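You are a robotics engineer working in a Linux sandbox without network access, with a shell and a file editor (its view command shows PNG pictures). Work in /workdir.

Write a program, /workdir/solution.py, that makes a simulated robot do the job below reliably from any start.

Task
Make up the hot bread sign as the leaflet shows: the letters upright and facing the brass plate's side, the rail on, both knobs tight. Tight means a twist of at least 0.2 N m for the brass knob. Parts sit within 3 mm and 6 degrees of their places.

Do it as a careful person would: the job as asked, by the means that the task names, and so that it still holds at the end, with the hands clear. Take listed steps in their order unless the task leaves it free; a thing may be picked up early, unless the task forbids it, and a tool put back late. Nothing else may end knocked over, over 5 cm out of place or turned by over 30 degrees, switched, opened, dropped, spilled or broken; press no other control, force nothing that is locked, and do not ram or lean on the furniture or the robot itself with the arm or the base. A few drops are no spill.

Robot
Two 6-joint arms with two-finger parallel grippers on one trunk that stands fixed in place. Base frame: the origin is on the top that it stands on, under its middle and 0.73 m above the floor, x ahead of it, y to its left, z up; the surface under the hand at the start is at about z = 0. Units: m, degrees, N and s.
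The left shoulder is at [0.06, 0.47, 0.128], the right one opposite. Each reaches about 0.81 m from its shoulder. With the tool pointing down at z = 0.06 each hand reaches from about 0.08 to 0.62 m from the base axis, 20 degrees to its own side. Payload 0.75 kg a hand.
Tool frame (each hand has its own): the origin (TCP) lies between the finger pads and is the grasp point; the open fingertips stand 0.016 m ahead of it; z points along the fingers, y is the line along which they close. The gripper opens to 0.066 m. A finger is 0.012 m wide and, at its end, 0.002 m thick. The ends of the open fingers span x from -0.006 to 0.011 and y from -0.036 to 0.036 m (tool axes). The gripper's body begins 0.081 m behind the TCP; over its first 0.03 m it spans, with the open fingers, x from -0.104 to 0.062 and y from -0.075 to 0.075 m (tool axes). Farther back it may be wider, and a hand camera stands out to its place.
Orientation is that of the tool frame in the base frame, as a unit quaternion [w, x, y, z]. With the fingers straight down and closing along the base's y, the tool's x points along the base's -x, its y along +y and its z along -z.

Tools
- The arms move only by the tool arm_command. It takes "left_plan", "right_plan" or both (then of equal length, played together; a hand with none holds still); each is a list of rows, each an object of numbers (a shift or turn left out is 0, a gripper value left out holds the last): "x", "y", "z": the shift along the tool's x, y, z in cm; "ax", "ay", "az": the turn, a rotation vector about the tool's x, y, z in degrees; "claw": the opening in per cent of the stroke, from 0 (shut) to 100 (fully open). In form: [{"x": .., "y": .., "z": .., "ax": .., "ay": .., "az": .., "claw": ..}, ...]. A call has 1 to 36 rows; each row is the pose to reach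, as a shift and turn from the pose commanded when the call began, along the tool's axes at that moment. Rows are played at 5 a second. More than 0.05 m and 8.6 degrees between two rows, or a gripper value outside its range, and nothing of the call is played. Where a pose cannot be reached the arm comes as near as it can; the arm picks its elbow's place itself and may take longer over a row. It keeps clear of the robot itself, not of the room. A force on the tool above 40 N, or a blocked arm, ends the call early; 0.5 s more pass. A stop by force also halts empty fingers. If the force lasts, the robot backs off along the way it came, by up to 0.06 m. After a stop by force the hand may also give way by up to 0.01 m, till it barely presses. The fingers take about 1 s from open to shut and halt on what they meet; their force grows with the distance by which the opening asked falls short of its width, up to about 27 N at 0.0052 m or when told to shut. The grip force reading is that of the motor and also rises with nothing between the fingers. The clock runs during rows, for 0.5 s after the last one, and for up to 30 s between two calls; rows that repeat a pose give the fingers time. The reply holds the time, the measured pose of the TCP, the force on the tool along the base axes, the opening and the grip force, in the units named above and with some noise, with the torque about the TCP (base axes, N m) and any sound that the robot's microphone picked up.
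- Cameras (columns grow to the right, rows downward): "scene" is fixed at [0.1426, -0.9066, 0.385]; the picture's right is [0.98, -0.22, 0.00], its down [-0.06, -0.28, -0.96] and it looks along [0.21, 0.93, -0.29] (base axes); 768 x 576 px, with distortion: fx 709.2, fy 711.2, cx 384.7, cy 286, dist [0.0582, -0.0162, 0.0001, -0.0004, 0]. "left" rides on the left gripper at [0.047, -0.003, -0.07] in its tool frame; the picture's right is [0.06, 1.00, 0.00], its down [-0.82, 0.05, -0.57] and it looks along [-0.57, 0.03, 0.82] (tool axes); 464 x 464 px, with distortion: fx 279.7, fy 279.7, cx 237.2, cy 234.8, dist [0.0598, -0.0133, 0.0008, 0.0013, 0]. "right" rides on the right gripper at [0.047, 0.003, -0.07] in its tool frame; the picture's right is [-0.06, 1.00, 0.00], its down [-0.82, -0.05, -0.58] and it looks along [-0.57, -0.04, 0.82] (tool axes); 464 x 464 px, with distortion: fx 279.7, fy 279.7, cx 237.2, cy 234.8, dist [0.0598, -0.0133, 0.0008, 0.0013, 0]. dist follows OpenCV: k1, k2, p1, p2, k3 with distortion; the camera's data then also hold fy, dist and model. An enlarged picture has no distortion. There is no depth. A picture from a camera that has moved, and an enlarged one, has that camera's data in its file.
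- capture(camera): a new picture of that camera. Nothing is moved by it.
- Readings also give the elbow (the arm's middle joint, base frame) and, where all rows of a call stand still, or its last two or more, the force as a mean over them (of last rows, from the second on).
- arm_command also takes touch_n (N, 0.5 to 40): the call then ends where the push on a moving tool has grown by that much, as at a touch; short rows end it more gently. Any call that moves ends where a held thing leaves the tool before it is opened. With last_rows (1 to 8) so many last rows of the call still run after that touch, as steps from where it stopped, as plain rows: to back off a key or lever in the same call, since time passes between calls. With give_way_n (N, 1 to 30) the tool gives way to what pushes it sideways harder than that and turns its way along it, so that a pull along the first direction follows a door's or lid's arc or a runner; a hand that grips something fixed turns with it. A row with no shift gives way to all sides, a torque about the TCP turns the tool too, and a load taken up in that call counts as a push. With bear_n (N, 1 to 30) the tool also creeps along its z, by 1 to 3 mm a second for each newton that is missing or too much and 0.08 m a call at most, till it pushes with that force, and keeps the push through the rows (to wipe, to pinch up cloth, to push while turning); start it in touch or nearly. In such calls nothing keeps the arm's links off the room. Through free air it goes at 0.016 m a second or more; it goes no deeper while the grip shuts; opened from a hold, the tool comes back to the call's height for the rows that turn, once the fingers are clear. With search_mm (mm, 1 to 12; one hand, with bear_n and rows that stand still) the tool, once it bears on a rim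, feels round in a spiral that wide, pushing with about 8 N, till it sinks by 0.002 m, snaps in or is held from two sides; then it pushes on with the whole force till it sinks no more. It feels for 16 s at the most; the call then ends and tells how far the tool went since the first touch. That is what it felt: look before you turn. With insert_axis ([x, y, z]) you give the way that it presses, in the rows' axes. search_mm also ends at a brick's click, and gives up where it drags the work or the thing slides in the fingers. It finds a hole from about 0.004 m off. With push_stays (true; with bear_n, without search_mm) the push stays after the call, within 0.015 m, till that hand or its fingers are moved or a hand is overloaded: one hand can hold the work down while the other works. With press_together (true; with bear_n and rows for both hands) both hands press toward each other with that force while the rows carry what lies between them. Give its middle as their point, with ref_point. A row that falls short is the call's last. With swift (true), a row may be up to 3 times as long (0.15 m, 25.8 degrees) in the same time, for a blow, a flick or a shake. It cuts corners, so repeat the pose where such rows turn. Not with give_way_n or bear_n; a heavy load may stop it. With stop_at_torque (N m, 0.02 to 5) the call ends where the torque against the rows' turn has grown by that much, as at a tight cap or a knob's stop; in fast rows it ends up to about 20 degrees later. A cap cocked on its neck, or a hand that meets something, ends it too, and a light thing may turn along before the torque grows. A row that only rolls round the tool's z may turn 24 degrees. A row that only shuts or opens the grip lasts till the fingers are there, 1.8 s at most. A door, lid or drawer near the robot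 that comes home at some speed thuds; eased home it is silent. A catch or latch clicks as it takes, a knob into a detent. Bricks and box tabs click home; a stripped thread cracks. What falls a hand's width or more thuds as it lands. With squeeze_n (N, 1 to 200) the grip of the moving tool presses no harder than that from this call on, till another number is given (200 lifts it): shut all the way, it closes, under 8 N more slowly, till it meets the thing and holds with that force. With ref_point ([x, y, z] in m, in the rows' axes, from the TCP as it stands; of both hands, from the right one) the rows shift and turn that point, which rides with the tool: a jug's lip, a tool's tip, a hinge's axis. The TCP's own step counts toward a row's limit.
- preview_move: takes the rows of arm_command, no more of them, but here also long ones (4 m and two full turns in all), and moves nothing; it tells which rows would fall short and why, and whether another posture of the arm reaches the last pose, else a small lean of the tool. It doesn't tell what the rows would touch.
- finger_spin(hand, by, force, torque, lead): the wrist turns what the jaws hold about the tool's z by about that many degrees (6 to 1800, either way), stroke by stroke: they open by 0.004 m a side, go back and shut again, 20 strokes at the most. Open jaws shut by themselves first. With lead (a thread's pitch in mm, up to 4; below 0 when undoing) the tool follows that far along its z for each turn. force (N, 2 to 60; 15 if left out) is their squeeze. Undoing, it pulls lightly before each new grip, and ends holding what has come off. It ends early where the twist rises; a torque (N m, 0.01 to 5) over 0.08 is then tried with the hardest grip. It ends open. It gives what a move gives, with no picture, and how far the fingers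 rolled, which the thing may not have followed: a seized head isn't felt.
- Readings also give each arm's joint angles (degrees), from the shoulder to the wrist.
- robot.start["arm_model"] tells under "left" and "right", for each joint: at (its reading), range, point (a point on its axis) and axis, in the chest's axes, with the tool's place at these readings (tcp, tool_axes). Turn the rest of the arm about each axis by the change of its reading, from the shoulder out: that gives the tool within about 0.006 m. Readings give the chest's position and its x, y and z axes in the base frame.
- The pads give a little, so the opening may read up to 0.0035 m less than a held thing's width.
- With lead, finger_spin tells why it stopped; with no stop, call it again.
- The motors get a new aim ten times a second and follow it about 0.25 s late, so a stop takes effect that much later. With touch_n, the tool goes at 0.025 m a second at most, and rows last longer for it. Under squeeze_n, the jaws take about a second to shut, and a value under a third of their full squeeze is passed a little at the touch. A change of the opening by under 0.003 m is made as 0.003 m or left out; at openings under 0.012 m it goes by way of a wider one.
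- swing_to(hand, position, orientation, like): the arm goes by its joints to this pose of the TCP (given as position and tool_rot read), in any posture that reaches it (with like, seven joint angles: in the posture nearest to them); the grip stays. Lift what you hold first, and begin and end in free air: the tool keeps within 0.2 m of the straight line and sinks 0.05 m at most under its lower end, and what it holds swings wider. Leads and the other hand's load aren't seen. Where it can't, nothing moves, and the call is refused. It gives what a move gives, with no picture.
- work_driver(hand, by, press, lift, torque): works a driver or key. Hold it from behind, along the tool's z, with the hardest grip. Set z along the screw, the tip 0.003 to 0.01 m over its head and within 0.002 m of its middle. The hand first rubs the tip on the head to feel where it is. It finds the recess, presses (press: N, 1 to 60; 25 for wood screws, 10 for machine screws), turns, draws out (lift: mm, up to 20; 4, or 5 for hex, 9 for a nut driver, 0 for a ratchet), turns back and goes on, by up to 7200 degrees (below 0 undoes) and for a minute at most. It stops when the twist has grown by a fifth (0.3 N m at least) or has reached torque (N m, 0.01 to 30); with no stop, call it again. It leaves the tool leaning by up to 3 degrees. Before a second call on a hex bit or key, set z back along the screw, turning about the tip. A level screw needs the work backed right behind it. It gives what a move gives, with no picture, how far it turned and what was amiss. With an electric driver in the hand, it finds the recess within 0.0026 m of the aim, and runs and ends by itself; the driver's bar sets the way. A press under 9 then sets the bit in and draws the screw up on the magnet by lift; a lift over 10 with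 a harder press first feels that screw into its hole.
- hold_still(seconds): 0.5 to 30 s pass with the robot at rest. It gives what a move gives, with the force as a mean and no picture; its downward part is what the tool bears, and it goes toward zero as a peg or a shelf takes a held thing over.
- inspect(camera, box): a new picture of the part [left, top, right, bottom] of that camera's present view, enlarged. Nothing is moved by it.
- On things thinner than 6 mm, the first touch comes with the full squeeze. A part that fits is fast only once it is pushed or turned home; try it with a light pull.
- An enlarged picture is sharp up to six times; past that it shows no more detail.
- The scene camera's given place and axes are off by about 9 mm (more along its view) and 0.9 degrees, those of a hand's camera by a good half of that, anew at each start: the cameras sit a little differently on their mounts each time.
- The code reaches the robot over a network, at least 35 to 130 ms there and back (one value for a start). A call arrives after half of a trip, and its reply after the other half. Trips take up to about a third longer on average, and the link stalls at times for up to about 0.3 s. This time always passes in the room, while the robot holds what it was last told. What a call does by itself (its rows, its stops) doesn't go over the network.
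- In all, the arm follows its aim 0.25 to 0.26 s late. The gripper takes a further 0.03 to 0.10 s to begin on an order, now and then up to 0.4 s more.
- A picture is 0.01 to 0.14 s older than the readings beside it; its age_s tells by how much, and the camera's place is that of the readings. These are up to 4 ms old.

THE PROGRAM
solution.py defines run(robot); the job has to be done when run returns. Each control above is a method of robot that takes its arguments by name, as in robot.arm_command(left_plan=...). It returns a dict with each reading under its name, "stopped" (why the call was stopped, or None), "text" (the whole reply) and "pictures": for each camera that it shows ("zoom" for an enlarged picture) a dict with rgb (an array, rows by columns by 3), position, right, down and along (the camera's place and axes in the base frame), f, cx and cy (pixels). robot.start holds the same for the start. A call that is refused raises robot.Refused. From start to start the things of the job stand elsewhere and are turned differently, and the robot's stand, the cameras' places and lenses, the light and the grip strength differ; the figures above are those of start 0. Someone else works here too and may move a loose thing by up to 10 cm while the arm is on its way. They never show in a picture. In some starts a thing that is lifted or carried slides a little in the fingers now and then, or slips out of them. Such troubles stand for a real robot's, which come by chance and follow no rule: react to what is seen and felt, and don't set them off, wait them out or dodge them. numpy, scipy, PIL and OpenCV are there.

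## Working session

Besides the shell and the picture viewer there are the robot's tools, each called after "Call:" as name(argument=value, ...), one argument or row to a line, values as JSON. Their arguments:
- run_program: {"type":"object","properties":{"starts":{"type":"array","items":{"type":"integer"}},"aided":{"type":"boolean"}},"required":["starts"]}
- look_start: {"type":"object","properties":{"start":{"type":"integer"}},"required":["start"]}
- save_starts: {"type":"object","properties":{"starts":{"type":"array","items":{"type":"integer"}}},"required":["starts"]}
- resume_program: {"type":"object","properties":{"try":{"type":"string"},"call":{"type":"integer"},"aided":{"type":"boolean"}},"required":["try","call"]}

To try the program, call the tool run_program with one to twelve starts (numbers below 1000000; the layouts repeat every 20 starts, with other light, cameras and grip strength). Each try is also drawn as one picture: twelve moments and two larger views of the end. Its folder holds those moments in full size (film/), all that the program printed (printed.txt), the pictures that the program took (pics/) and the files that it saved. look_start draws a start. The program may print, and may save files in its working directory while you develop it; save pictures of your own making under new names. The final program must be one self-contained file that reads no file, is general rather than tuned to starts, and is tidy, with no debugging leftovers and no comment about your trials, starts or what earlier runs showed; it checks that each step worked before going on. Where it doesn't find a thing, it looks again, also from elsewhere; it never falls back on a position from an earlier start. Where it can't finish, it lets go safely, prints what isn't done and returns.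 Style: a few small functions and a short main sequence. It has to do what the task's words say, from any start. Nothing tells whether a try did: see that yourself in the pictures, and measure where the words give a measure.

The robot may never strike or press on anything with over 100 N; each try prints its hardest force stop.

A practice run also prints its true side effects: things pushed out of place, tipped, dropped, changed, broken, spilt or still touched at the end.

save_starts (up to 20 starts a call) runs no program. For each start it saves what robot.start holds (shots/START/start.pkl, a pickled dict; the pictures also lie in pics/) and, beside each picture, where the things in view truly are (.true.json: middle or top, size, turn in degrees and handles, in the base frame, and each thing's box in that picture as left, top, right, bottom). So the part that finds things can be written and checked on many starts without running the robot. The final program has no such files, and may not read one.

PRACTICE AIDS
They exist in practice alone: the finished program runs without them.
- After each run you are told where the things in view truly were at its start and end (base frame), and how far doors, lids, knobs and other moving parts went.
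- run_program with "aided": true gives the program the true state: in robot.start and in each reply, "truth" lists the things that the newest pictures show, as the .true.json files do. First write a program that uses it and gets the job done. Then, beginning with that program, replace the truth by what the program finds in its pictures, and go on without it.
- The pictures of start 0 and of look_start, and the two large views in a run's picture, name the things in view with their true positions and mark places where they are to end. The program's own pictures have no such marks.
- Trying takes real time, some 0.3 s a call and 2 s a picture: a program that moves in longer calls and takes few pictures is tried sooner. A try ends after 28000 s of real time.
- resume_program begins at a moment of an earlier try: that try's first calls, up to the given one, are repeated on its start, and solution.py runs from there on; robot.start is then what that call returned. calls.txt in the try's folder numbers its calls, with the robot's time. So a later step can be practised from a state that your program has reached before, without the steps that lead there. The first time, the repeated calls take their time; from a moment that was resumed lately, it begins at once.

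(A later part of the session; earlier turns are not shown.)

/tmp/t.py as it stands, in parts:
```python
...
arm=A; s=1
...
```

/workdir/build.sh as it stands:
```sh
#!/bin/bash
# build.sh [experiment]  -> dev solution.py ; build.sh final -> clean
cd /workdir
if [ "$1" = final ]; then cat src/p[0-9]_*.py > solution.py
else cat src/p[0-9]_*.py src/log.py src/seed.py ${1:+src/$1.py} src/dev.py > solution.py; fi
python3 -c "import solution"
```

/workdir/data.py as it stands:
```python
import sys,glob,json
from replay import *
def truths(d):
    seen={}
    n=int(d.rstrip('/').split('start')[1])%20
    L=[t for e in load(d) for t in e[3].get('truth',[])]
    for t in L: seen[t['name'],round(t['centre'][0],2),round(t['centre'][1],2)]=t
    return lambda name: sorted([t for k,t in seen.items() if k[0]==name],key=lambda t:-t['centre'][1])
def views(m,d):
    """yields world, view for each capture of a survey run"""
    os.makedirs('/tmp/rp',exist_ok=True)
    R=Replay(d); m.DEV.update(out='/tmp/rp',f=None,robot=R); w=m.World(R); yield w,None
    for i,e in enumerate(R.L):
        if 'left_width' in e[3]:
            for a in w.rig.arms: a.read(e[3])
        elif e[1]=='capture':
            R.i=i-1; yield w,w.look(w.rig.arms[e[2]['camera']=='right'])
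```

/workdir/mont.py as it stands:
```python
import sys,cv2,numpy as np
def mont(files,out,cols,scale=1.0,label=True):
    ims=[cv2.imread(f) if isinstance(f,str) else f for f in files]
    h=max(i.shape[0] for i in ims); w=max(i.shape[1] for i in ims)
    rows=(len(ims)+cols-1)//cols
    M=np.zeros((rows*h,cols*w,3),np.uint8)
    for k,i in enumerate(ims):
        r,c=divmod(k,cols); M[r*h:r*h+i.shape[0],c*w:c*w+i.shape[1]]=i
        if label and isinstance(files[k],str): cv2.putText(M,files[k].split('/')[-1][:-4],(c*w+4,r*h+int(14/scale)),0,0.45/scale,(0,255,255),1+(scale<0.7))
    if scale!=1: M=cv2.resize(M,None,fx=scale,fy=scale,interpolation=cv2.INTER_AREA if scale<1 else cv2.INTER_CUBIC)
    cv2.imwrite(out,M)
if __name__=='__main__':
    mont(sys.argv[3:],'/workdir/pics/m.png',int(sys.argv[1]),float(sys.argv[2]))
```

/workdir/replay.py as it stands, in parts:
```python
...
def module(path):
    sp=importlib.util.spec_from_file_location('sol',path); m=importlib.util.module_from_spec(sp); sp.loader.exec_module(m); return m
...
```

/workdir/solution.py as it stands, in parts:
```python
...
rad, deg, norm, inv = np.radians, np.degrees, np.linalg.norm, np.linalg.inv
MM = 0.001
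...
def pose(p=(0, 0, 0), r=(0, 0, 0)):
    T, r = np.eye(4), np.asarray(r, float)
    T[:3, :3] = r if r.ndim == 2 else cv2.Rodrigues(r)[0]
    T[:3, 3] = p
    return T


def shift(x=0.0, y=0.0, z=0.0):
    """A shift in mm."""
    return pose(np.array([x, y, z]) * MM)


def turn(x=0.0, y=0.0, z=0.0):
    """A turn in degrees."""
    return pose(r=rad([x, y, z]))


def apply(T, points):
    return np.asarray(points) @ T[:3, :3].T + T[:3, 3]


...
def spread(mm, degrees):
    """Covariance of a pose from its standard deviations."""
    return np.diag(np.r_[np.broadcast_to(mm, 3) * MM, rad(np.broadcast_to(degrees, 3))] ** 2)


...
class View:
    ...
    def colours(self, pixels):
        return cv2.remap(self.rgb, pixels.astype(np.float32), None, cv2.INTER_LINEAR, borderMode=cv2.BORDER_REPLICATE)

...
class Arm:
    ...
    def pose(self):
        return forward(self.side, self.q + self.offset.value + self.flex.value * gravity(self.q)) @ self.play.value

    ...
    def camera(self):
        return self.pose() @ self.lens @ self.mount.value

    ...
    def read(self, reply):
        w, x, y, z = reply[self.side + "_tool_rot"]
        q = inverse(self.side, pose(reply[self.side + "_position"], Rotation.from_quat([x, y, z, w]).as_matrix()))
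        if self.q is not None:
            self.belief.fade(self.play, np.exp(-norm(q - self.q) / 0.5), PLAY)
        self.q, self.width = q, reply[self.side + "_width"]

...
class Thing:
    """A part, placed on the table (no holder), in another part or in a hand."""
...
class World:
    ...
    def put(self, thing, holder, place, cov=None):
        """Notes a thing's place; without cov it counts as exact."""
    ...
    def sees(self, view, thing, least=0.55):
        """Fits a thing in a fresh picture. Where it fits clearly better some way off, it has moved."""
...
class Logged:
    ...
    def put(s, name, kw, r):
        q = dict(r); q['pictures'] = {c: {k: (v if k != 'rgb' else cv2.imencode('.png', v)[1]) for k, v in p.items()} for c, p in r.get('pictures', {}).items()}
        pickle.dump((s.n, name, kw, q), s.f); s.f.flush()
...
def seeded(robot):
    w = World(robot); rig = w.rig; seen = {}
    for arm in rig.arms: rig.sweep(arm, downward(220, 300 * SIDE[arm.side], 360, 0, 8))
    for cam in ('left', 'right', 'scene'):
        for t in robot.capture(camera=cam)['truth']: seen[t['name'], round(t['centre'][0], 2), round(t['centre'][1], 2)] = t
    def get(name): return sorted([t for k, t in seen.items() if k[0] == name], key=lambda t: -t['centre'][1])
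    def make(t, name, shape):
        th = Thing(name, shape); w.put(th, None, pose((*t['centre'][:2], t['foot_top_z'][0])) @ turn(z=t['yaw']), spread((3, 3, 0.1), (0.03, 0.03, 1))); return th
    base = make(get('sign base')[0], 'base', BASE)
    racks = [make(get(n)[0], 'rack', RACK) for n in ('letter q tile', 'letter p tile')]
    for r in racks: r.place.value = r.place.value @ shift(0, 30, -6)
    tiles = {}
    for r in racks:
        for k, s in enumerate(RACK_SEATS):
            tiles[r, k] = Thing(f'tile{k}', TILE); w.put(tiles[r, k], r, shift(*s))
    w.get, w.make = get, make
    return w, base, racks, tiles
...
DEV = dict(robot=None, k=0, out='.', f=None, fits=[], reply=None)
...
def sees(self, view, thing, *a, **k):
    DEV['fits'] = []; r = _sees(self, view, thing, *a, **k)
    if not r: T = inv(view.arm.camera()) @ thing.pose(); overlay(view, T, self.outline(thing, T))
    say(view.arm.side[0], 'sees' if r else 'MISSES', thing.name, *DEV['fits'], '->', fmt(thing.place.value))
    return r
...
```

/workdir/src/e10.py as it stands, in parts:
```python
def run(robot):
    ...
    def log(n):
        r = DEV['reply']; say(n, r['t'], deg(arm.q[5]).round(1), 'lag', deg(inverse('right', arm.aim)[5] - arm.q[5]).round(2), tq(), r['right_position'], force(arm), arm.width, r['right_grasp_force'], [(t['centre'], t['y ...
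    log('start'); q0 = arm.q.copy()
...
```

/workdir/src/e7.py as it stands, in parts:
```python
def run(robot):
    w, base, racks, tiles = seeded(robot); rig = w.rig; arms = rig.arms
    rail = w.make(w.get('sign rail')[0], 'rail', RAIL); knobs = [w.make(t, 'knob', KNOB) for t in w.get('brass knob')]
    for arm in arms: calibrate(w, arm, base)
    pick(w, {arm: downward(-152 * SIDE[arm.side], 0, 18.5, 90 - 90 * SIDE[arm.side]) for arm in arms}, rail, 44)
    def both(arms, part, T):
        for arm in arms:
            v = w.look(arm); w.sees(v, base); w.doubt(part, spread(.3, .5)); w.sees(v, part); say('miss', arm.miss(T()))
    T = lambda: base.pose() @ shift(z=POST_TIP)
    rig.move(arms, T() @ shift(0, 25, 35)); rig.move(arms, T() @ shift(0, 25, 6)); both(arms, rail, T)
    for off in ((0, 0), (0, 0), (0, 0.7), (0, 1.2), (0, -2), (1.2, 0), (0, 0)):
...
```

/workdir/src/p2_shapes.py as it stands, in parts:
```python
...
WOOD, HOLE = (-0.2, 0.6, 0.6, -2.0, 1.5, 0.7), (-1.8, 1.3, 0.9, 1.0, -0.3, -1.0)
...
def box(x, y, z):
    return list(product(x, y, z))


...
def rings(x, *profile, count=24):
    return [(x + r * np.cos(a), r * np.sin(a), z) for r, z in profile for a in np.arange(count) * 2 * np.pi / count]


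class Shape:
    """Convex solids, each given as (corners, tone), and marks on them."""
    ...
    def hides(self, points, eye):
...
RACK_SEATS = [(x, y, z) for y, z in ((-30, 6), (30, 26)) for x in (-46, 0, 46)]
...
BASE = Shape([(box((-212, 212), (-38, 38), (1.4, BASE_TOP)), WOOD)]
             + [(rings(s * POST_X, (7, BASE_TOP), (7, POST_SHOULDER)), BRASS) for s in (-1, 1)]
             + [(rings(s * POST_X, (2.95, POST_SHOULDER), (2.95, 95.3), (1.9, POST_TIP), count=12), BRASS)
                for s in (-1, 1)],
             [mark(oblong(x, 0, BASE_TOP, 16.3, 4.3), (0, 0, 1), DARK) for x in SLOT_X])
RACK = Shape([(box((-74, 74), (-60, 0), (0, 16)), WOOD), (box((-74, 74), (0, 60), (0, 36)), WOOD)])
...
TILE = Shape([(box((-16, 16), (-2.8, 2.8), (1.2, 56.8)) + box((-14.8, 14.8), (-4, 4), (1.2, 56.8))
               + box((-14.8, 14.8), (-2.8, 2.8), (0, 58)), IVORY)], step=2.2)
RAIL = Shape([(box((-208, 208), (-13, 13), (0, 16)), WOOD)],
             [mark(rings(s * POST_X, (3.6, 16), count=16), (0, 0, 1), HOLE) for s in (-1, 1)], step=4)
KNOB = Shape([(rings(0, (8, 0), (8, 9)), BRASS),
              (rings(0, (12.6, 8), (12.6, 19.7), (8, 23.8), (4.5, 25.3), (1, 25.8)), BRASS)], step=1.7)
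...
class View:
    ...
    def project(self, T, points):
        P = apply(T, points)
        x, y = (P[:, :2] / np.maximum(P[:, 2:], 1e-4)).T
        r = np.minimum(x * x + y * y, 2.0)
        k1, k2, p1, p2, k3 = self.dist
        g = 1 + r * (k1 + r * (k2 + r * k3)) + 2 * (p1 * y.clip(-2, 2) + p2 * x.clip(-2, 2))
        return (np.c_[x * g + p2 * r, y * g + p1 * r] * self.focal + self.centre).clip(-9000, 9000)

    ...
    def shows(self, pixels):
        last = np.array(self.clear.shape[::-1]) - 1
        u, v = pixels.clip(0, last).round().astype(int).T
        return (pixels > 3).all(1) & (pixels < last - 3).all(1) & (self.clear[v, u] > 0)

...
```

View /workdir/pics/m.png

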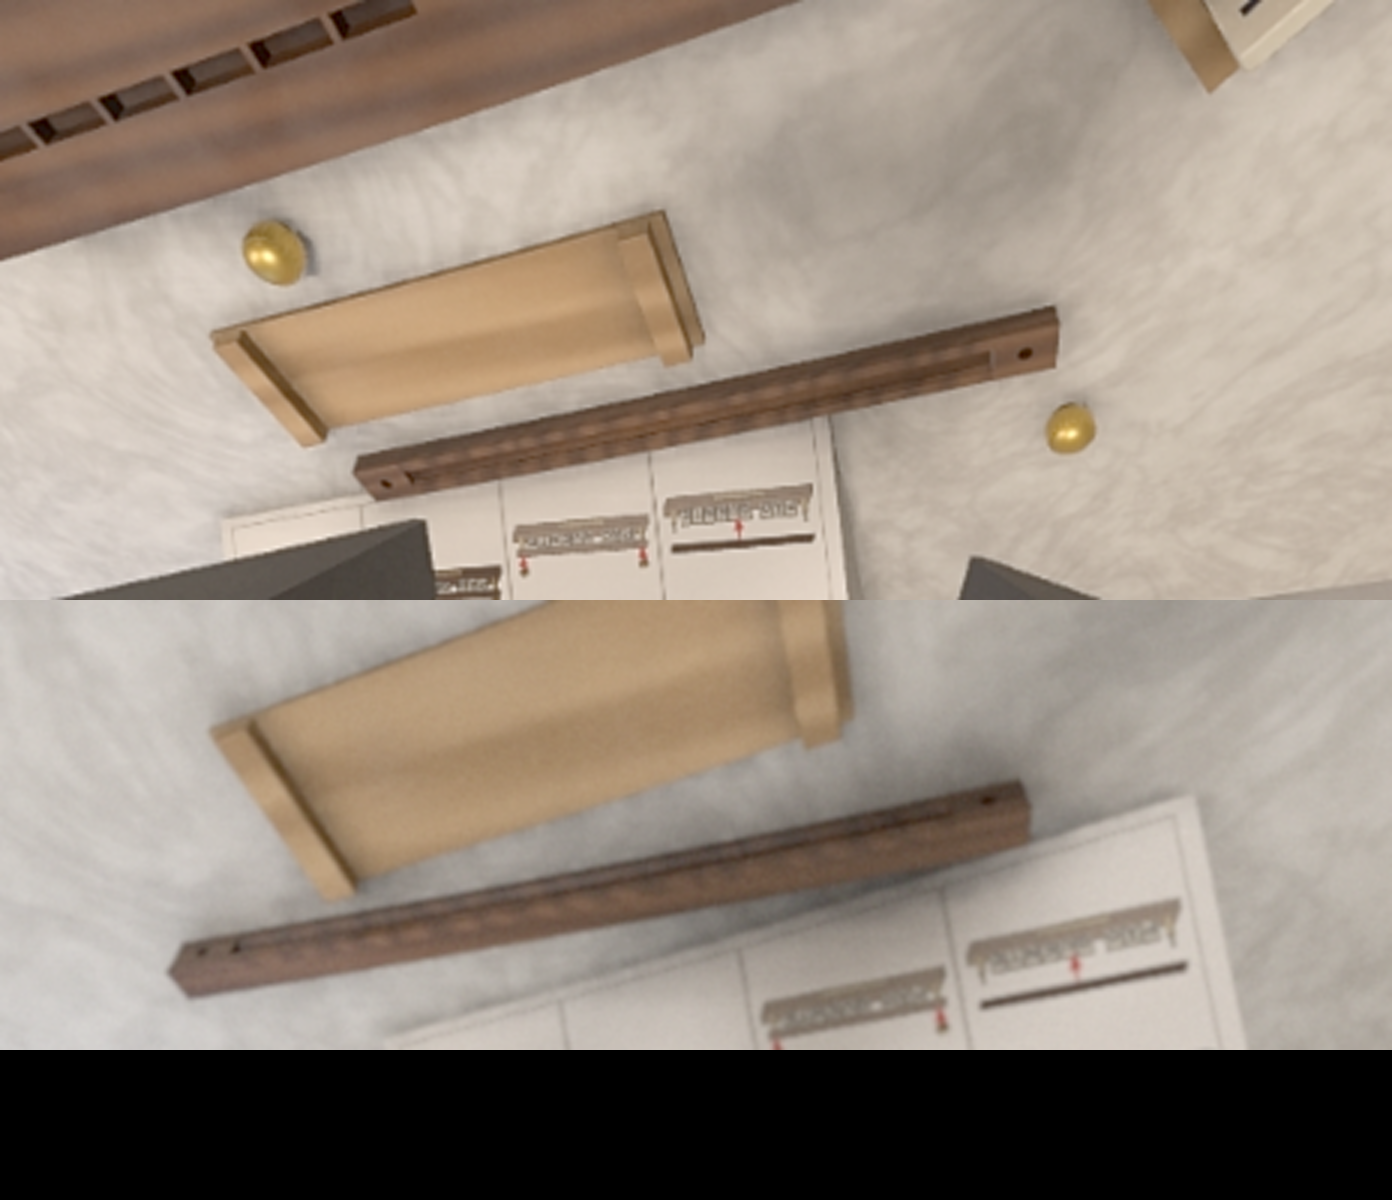

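```bash
cd /workdir && python3 - <<'E'
def sub(f,a,b,c=1):
    s=open(f).read(); assert a in s,(f,a); open(f,'w').write(s.replace(a,b,c))
sub('src/p2_shapes.py','KNOB = Shape(','''REST = Shape([(box((-130, 130), (-35, 35), (0, 6)), WOOD)]
             + [(box((110 * s, 124 * s), (-35, 35), (5, 18)), WOOD) for s in (-1, 1)])
KNOB = Shape(''')
E
cat > ed.py <<'E'
def sub(f,a,b,c=1):
    f='/workdir/src/'+f if '/' not in f else f
    s=open(f).read(); assert a in s,(f,a); open(f,'w').write(s.replace(a,b,c))
E
./build.sh e11; cat > t_col.py <<'E'
from data import *
import pickle
m=module('solution.py'); globals().update({k:v for k,v in vars(m).items() if k[0]!='_' and k not in('run','load')})
m.overlay=lambda *a,**k:None
out={}
for d in sorted(glob.glob('runs/016_*')):
    g=truths(d); V=views(m,d); w,_=next(V); th={}
    def make(t,name,shape,off=np.eye(4)):
        x=Thing(name,shape); w.put(x,None,pose((*t['centre'][:2],t['foot_top_z'][0]))@turn(z=t['yaw'])@off,spread((3,3,.1),(.03,.03,1))); return x
    base=make(g('sign base')[0],'base',BASE); L=[(base,[(x,y,28) for x in range(-180,180,12) for y in (-30,-15,15,30)])]
    for n in ('letter q tile','letter p tile'):
        r=make(g(n)[0],'rack',RACK,shift(0,30,-6)); L.append((r,[(x,y,z) for x in range(-68,70,8) for y,z in ((-52,16),(-12,16),(10,36),(52,36))]))
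        for s in RACK_SEATS: t=Thing('tile',TILE); w.put(t,r,shift(*s)); L.append((t,[(x,y,z) for x in (-10,0,10) for y,z in((0,58),(-4,53),(4,40))]))
    for t in g('brass knob'): L.append((make(t,'knob',KNOB),rings(0,(4,25.5),(8,24),count=6)))
    t=g('sign rail')[0]
    if t['tilt']<5: L.append((make(t,'rail',RAIL),[(x,y,16) for x in range(-180,180,12) for y in (-6,6)]))
    for t in g('rail rest'): L.append((make(t,'rest',REST),[(x,y,6) for x in range(-100,100,12) for y in (-27,0,27)]))
    sh=[]
    for w,v in V:
        logs=np.log(cv2.GaussianBlur(v.rgb,(0,0),1)+6); F=np.dstack([logs[...,:2]-logs[...,1:],logs[...,1]]).astype(np.float32)
        up=F[:160].reshape(-1,3); ref=np.median(up[up[:,2]>np.percentile(up[:,2],40)],0); F-=ref
        out.setdefault('all',[]).append(F[:160:6,::6].reshape(-1,3)); ok={}
        for x,P in L:
            if x.name!='tile':
                m.DEV['fits']=[]; ok[x]=w.sees(v,x)
                if m.DEV['fits'][0][:4]!='0.00': out.setdefault('share_'+x.name,[]).append([[float(a) for a in m.DEV['fits'][0].split('/')]])
            if ok[x.holder or x]:
                W=apply(x.pose(),np.array(P)*MM); eye=v.arm.camera()[:3,3]
                for o in w.things: W=W[~o.shape.hides(apply(inv(o.pose()),W),apply(inv(o.pose()),eye))]
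                px=v.project(inv(v.arm.camera()),W); px=px[v.shows(px)].round().astype(int); out.setdefault(x.name,[]).append(F[px[:,1],px[:,0]])
    print(d,[deg(a.offset.value).round(1) for a in w.rig.arms])
out={k:np.vstack(v) for k,v in out.items()}; pickle.dump(out,open('/tmp/col.pkl','wb'))
for k,v in out.items(): print(k,len(v),*np.percentile(v,[5,25,50,75,95],axis=0).T)
im=np.full((800,1600,3),255,np.uint8)
for k,c in dict(all=(200,200,200),base=(0,0,200),rail=(200,0,200),rack=(0,160,0),rest=(200,160,0),knob=(0,160,255),tile=(255,0,0)).items():
    for a,b,l in out[k][::max(1,len(out[k])//(30000 if k=='all' else 2500))]:
        cv2.circle(im,(int(200+a*800),int(700-b*400)),1,c,-1); cv2.circle(im,(int(1400+l*250),int(700-(a+b)*300)),1,c,-1)
cv2.imwrite('pics/m.png',im)
E
time python3 t_col.py
```

```text
runs/016_start41 [array([ 1.7,  0. , -0.2, -2.5,  2.4,  0.8]), array([-0.1, -0.2, -0. ,  2.2, -1.3,  0.6])]
runs/016_start43 [array([ 0.1, -0.1, -0.3,  0.6,  3.9, -1.4]), array([-0.6, -0.1, -0. ,  1.2,  2.3,  0.8])]
runs/016_start44 [array([ 0.6,  0.2, -0.5, -1.5,  0.5, -0.4]), array([-0.5,  0.2, -0.2,  0.8, -0.2, -1.8])]
runs/016_start45 [array([ 1.3,  0.2, -0.6, -4.2,  0.6,  0.9]), array([ 2.3,  0.8, -0.6, -6.2, -0.3,  1.6])]
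runs/016_start46 [array([-1. ,  0.1, -0.3,  0.7, -1.8, -0.2]), array([-1.4, -0. , -0.5,  1.1,  2.7,  1.3])]
runs/016_start49 [array([ 0.4,  0.3, -0.7,  0.5,  0.9,  0.5]), array([ 0.8,  0.2, -0.5, -0.8, -1.9,  1.7])]
runs/016_start50 [array([-0.7,  0.7, -0.6,  2.1,  1.8, -0.7]), array([-0.2,  0.5, -2.5, -0.1,  4. ,  1.6])]
runs/016_start51 [array([-0.1,  0.2, -0.6,  0.2,  0.1,  1.6]), array([-0.7,  0.3, -0.2,  1.9,  0.7, -0.2])]
runs/016_start52 [array([ 2.3, -0. , -0.4, -4.5,  1.9,  0.8]), array([-1.1,  0.2, -0.7,  4.4,  0.4, -0.5])]
runs/016_start54 [array([-1.1,  0.1, -0.4,  2.3, -2.6, -0.4]), array([-0.4,  0.2, -0.4,  0.8, -1.6,  2.3])]
runs/016_start56 [array([-0.2,  0.7, -1. ,  0.8,  1.1, -3. ]), array([-0.4,  0.1, -0.2,  0.8,  0.1,  2.1])]
runs/016_start57 [array([-1.4,  1. , -0.9,  2.6,  0.8,  0.9]), array([ 2.4,  1.3, -0.6, -7.1,  2.5,  1. ])]
all 454896 [-0.02 -0.    0.    0.02  0.26] [-0.04 -0.01  0.    0.03  0.32] [-1.11 -0.41 -0.08  0.02  0.14]
share_base 152 [0.56 0.86 0.92 0.96 1.  ] [ 20.1  109.25 247.5  433.5  575.45]
base 8663 [0.18 0.24 0.27 0.31 0.35] [0.06 0.12 0.17 0.22 0.3 ] [-1.27 -1.08 -0.98 -0.87 -0.68]
share_rack 217 [0.36 0.82 0.92 0.96 1.  ] [ 16.8  85.  241.  396.  471.4]
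rack 7285 [0.15 0.21 0.23 0.25 0.27] [0.18 0.26 0.3  0.34 0.39] [-1.2  -0.77 -0.61 -0.49 -0.32]
tile 4000 [-0.    0.02  0.03  0.06  0.1 ] [0.02 0.06 0.08 0.12 0.16] [-0.56 -0.17 -0.01  0.15  0.25]
share_knob 185 [0.5  0.7  0.85 0.95 1.  ] [32.2 62.  69.  77.  80. ]
knob 1874 [0.05 0.12 0.17 0.2  0.24] [0.15 0.36 0.58 0.72 0.84] [-0.62 -0.48 -0.34 -0.18  0.06]
share_rail 130 [0.6  0.7  0.77 0.87 0.95] [ 20.35  85.75 202.5  260.   260.  ]
rail 5161 [0.23 0.27 0.3  0.33 0.36] [0.09 0.16 0.21 0.26 0.33] [-1.21 -1.08 -0.99 -0.91 -0.76]
share_rest 125 [0.69 0.83 0.89 0.92 0.98] [ 19.2  77.  116.  143.  164. ]
rest 3215 [0.2  0.22 0.23 0.25 0.27] [0.26 0.3  0.33 0.35 0.4 ] [-0.89 -0.63 -0.51 -0.38 -0.23]
real	1m21.515s
user	1m20.086s
sys	0m0.276s
```

View /workdir/pics/m.png

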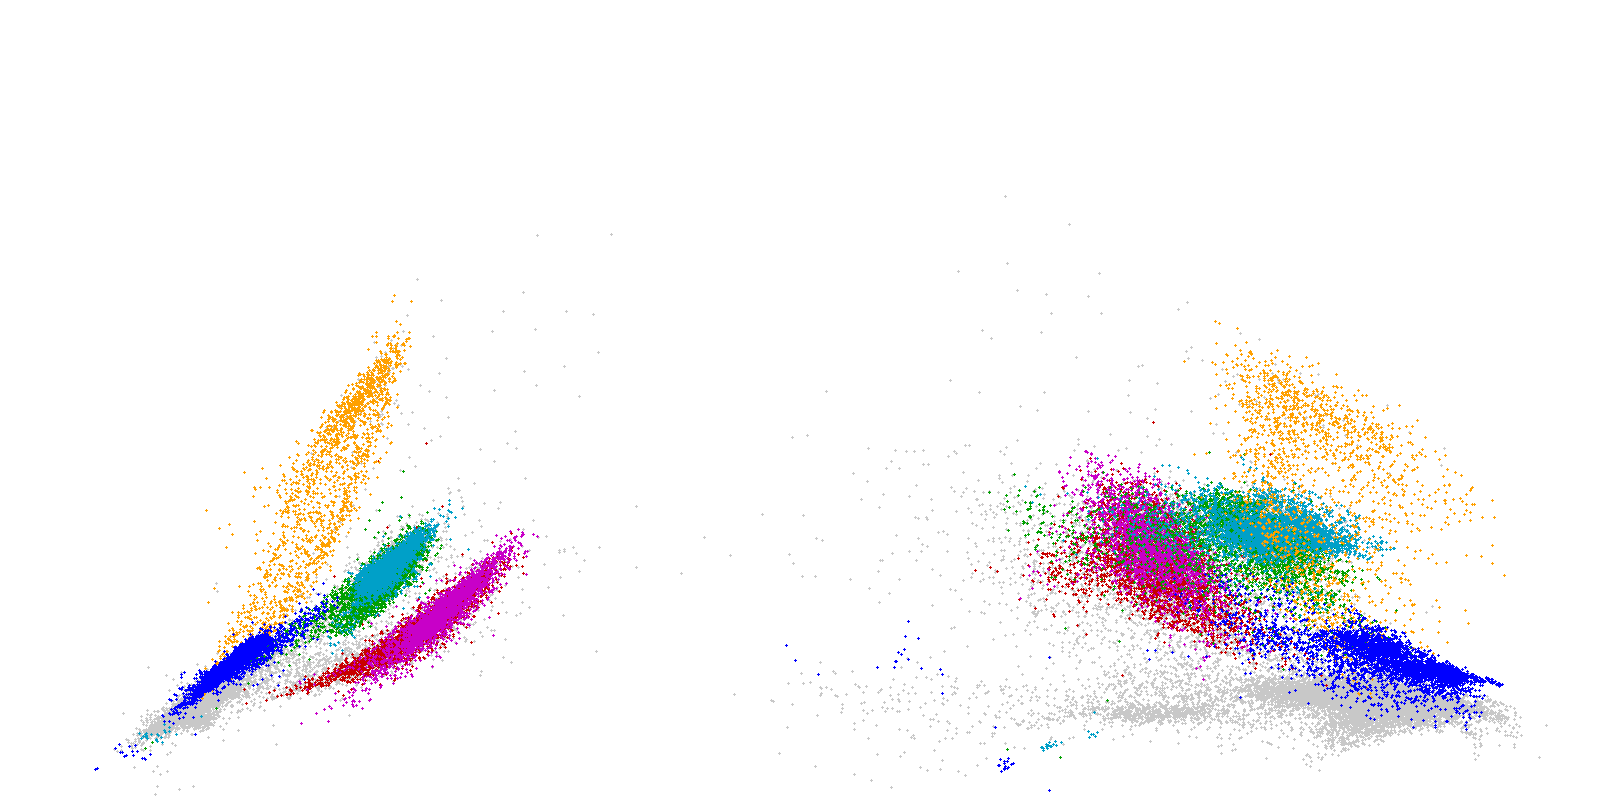

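```bash
cd /workdir && grep -l zoom runs/00[3-7]*/pics/* 2>/dev/null | head -3; ls runs/*/pics | grep -i zoom | head -3; f=$(ls runs/*/pics/*zoom*.json | head -1); echo $f; cat $f; ls $(dirname $f) | head -20; cat geo.py | head -40
```

```text
001_zoom.json
001_zoom.png
002_zoom.json
runs/003_start0/pics/001_zoom.json
{"position": [0.1426, -0.9066, 0.385], "right": [0.976, -0.2176, 0.0], "down": [-0.0633, -0.2841, -0.9567], "along": [0.2082, 0.9338, -0.2911], "f": 1379.4, "cx": 19.8, "cy": 282.1, "age_s": 0.091}000_left.json
000_left.png
000_right.json
000_right.png
000_scene.json
000_scene.png
001_zoom.json
001_zoom.png
002_zoom.json
002_zoom.png
003_zoom.json
003_zoom.png
004_zoom.json
004_zoom.png
005_zoom.json
005_zoom.png
006_zoom.json
006_zoom.png
007_zoom.json
007_zoom.png
import sys,json; sys.path.insert(0,'src')
import vis0
from vis0 import *; from util import *; from mont import mont
from scipy.sparse import lil_matrix
def nseg(a,b,out,pol,n,trim=.08):
    a,b=np.array(a,float),np.array(b,float); s=np.linspace(trim,1-trim,n)[:,None]
    return np.hstack([a+s*(b-a),np.tile([*((b-a)/norm(b-a)),*out,pol],(n,1))])
def ring(c,r,pol,n=16):
    a=np.arange(n)*2*np.pi/n; o=np.c_[np.cos(a),np.sin(a),0*a]
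    return np.c_[c+r*o,-o[:,1],o[:,0],0*a,o,0*a+pol]
def geofit(groups,G,free,model,keep,reaches=(5,4,3,3,2,2),prior=None):
    """groups: list of [views, T]"""
    for reach in reaches:
        n=len(free); N=n+6*len(groups); H=np.eye(N)*1e2; H[:n,:n]=np.eye(n)*1e5; b=np.zeros(N); rs=[]
        for gi,(vs,T) in enumerate(groups):
          for v in vs:
            eye=inv(T)[:3,3]; E=model(eye,G); P=apply(T,E[:,:3]); ok=(P[:,2]>.02)&v.shows(v.project(P))&keep(E,eye,G)
            if ok.sum()<3: continue
            rc=reach*(2 if v.f[0]>800 else 1)
            hit,nn,w=match(v,T,E[ok],rc)
            res=lambda T,E:((v.project(apply(T,E[ok,:3]))-hit)*nn).sum(1)
            r=res(T,E); J=[(res(T,model(eye,{**G,k:G[k]+1e-7}))-r)/1e-7 for k in free]+[(res(pose(d[:3],d[3:])@T,E)-r)/1e-6 for d in np.eye(6)*1e-6]
            J=np.array(J).T; w=w/(1+(r/(.4*rc))**2)**2; ix=np.r_[0:n,n+6*gi:n+6*gi+6]
            H[np.ix_(ix,ix)]+=(J.T*w)@J; b[ix]+=J.T@(w*r); rs.append(np.sqrt((w*r*r).sum()/w.sum()))
        d=-np.linalg.solve(H,b); sd=np.sqrt(np.diag(inv(H)))*.4
        for k,x in zip(free,d): G[k]+=x
        for gi,g in enumerate(groups): x=d[n+6*gi:n+6*gi+6]; g[1]=pose(x[:3],x[3:])@g[1]
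    print(round(np.mean(rs),3),' '.join(f'{k}={G[k]*1000:.2f}({s*1000:.2f})' for k,s in zip(free,sd)))
```

```bash
cd /workdir && cat src/e7.py src/e8.py; grep -n "table\|relay" -i src/e6.py | head; grep -c . runs/013_start0/dev.txt; grep sees runs/013_start0/dev.txt | sed -n '8,24p' | cut -c1-200
```

```text
def run(robot):
    w, base, racks, tiles = seeded(robot); rig = w.rig; arms = rig.arms
    rail = w.make(w.get('sign rail')[0], 'rail', RAIL); knobs = [w.make(t, 'knob', KNOB) for t in w.get('brass knob')]
    for arm in arms: calibrate(w, arm, base)
    pick(w, {arm: downward(-152 * SIDE[arm.side], 0, 18.5, 90 - 90 * SIDE[arm.side]) for arm in arms}, rail, 44)
    def both(arms, part, T):
        for arm in arms:
            v = w.look(arm); w.sees(v, base); w.doubt(part, spread(.3, .5)); w.sees(v, part); say('miss', arm.miss(T()))
    T = lambda: base.pose() @ shift(z=POST_TIP)
    rig.move(arms, T() @ shift(0, 25, 35)); rig.move(arms, T() @ shift(0, 25, 6)); both(arms, rail, T)
    for off in ((0, 0), (0, 0), (0, 0.7), (0, 1.2), (0, -2), (1.2, 0), (0, 0)):
        rig.settle(arms, T() @ shift(*off, 3), (.7, .7, 1.5)); both(arms, rail, T)
        rig.settle(arms, T() @ shift(*off, 2), (.4, .4, 1.5)); say('HOVER', off, [arm.miss(T()) for arm in arms])
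        for z in (-1, -7):
            rig.move(arms, T() @ shift(*off, z), 1.5, push=(0, 0, 0)); say('DOWN', z, [(arm.miss(T()), force(arm)) for arm in arms])
        rig.lift(arms, 9, 3, push=(0, 0, 0)); w.doubt(base, spread((.5, .5, 0), (0, 0, .2)))
    for k in range(5):
        rig.settle(arms, T() @ shift(z=2), (.4, .4, 1.5)); rig.move(arms, T() @ shift(z=-6), 1.5, push=(0, 0, 0))
        if max(arm.miss(T())[2] for arm in arms) < -3.5: break
    rig.move(arms, T() @ shift(z=-29), 3, push=(0, 0, 0)); say('HOME', [(arm.miss(T()), force(arm)) for arm in arms])
    drop(w, arms, rail, base, shift(z=POST_SHOULDER), 44)
    for arm, knob in zip(arms, knobs):
        s = SIDE[arm.side]; knob.place.value[:3, :3] = np.eye(3); w.doubt(knob, spread((3, 3, 0), 0))
        pick(w, {arm: downward(0, 0, 21, -90 * s)}, knob, 44)
        T = lambda: base.pose() @ shift(-s * POST_X, 0, POST_TIP) @ turn(z=90 + 40 * s)
        rig.sweep(arm, T() @ shift(z=40)); rig.move([arm], T() @ shift(z=12)); both([arm], knob, T)
        for off in ((0, 0), (0.7, 0), (1.4, 0), (0, 0)):
            rig.settle([arm], T() @ shift(*off, 4), (.7, .7, 1.5)); both([arm], knob, T)
            rig.settle([arm], T() @ shift(*off, 2), (.4, .4, 1.5)); say('HOVER', off, arm.miss(T()))
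            for z in (-1, -7):
                rig.move([arm], T() @ shift(*off, z), 1.5, push=(0, 0, 0)); say('DOWN', z, arm.miss(T()), force(arm))
        for k in range(6):
            r = rig.call(robot.finger_spin, hand=arm.side, by=1080, lead=1.0, torque=0.3); say(r['text'][:700] if k == 0 else '', arm.miss(T()), deg(arm.q[5]), arm.width)
            rig.anchor([arm]); w.look(arm)
            if r['stopped']: break
        drop(w, [arm], knob, base, shift(-s * POST_X, 0, 85.5), 44)
def run(robot):
    w, base, racks, tiles = seeded(robot); rig = w.rig
    arm = rig.arms[0]; A = [arm]; calibrate(w, arm, base)
    tile = tiles[racks[0], 4]; pick(w, {arm: downward(0, 0, 50, 0) @ shift(x=-3)}, tile, 26)
    T = lambda: base.pose() @ shift(SLOT_X[2], 0, BASE_TOP)
    rig.sweep(arm, T() @ shift(z=100))
    def see():
        rig.move(A, T() @ shift(0, 0, 5)); w.doubt(tile, spread((.3, .2, .5), (1, 1, .3))); w.doubt(base, spread((.5, .5, 0), (0, 0, .2)))
        v = w.look(arm); w.sees(v, base); w.sees(v, tile)
    for off in [(0, y) for y in (3, 2, 1.5, 1, .5, 0, -.5, -1, -1.5, -2)] + [(x, 0) for x in (2.5, 1.5, 1, -1, -1.5, -2.5)]:
        see(); rig.settle(A, T() @ shift(*off, 2), (.5, .4, 1.5), 3)
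        rig.move(A, T() @ shift(*off, -4.5), 1.5, push=(0, 0, 0)); say('PROBE', off, arm.miss(T()), force(arm)); rig.lift(A, 7, 4, push=(0, 0, 0))
    for off in ((1.2, 1.2), (-1.2, 1.2), (0, -1.5), (2, 0), (-2, -2)):
        see(); rig.settle(A, T() @ shift(*off, 1.5), (.7, .7, 1.5), 3); say('FROM', arm.miss(T()))
        r = rig.call(robot.arm_command, left_plan=[{}] * 3, bear_n=6, search_mm=4); say('SEARCH', r['t'], arm.miss(T()), force(arm))
        rig.anchor(A); rig.lift(A, 3 - arm.miss(T())[2], 4, push=(0, 0, 0))
    see()
84
31 l sees base 0.95/240 d[-0.5 -0.3 -0.3] [-0. 0. 0.] -> [290.9 -1.5 -0. ] [0. 0. -83.6]
31 l sees tile4 0.91/71 d[-0.1 -0.1 0.2] [-0.1 -0. -0.2] -> [2.7 0.8 48.9] [-179.7 0.6 -179.5]
38 l sees base 0.92/259 d[0.1 0.3 0.2] [-0. -0. -0.] -> [291.2 -1.6 -0. ] [0. 0. -83.7]
38 l sees tile4 0.95/71 d[0. 0. -0.1] [0. -0.1 -0.1] -> [2.7 0.8 49. ] [-179.6 0.8 -179.4]
45 l sees base 0.93/261 d[-0.1 -0.3 0.1] [-0. 0. -0.] -> [291.1 -1.6 -0. ] [0. 0. -83.7]
45 l sees tile4 0.94/71 d[-0. -0. 0.1] [-0. -0. -0.1] -> [2.7 0.8 48.8] [-179.7 0.8 -179.3]
51 l sees base 0.93/259 d[-0.1 0.1 0. ] [-0. -0. -0.] -> [291.1 -1.5 -0. ] [0. 0. -83.7]
51 l sees tile4 0.95/72 d[0.1 0.1 -0. ] [0.2 -0.1 -0.1] -> [2.6 0.9 48.9] [-179.5 0.8 -179.2]
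56 l sees base 0.92/262 d[0.2 0.2 0. ] [-0. -0. -0.] -> [291.3 -1.6 -0. ] [0. 0. -83.7]
56 l sees tile4 0.94/72 d[0.1 -0. 0.2] [-0. -0. -0.1] -> [2.6 0.9 48.7] [-179.5 0.9 -179.1]
63 l sees base 0.94/259 d[0.1 -0. 0.2] [-0. -0. 0.] -> [291.4 -1.7 -0. ] [0. 0. -83.7]
63 l sees tile4 0.91/72 d[0.1 -0.1 -0.1] [-0. -0.2 -0.1] -> [2.5 0.8 48.8] [-179.5 1. -179. ]
69 l sees base 0.92/262 d[-0.3 -0.1 -0. ] [-0. 0. -0.] -> [291.3 -1.5 -0. ] [0. 0. -83.7]
69 l sees tile4 0.94/72 d[0.3 0.2 0. ] [0.2 -0.3 -0. ] -> [2.2 1. 48.8] [-179.4 1.4 -179. ]
74 l sees base 0.92/261 d[0.3 0.2 0.1] [-0. -0. 0.] -> [291.5 -1.8 -0. ] [0. 0. -83.7]
74 l sees tile4 0.95/72 d[0.1 -0. 0. ] [-0. -0.1 -0.1] -> [2.1 0.9 48.8] [-179.4 1.5 -178.9]
81 l sees base 0.94/262 d[-0.1 -0.3 -0. ] [-0. -0. -0.] -> [291.3 -1.7 -0. ] [0. 0. -83.7]
```

```bash
cd /workdir && cat > t_leaf.py <<'E'
from data import *
from mont import mont
m=module('solution.py'); globals().update({k:v for k,v in vars(m).items() if k[0]!='_' and k not in('run','load')})
m.overlay=lambda *a,**k:None
ims=[]
for d,idx in (('runs/016_start50',(4,8)),('runs/016_start52',(12,16))):
    g=truths(d); V=views(m,d); w,_=next(V)
    def make(t,name,shape,off=np.eye(4)):
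        x=Thing(name,shape); w.put(x,None,pose((*t['centre'][:2],t['foot_top_z'][0]))@turn(z=t['yaw'])@off,spread((.5,.5,.1),(.03,.03,.4))); return x
    L=[make(g('sign base')[0],'base',BASE),make(g('rail rest')[0],'rest',REST)]
    for n in ('letter q tile','letter p tile'):
        r=make(g(n)[0],'rack',RACK,shift(0,30,-6)); L.append(r)
        for s in RACK_SEATS: t=Thing('tile',TILE); w.put(t,r,shift(*s))
    t=g('leaflet')[0]; T=pose((*t['centre'][:2],0))@turn(z=t['yaw'])@shift(y=-96)@turn(x=-float(sys.argv[1]))
    for i,(w,v) in enumerate(V):
        for x in L: w.sees(v,x)
        if i in idx:
            Z,X=np.mgrid[320:-30:-.666,-230:230:.666]; P=np.c_[X.ravel(),0*X.ravel(),Z.ravel()]*MM
            im=v.colours(v.project(inv(v.arm.camera())@T,P).reshape(*X.shape,2))[...,::-1]; im=(im*1.4).clip(0,255).astype(np.uint8).copy()
            for x in range(-200,201,100):
                for z in range(0,301,50): cv2.circle(im,(int((x+230)/.666),int((320-z)/.666)),2,(0,0,255),-1)
            ims.append(im)
mont(ims,'pics/m.png',2)
E
python3 t_leaf.py 27
```

```text
(no output)
```

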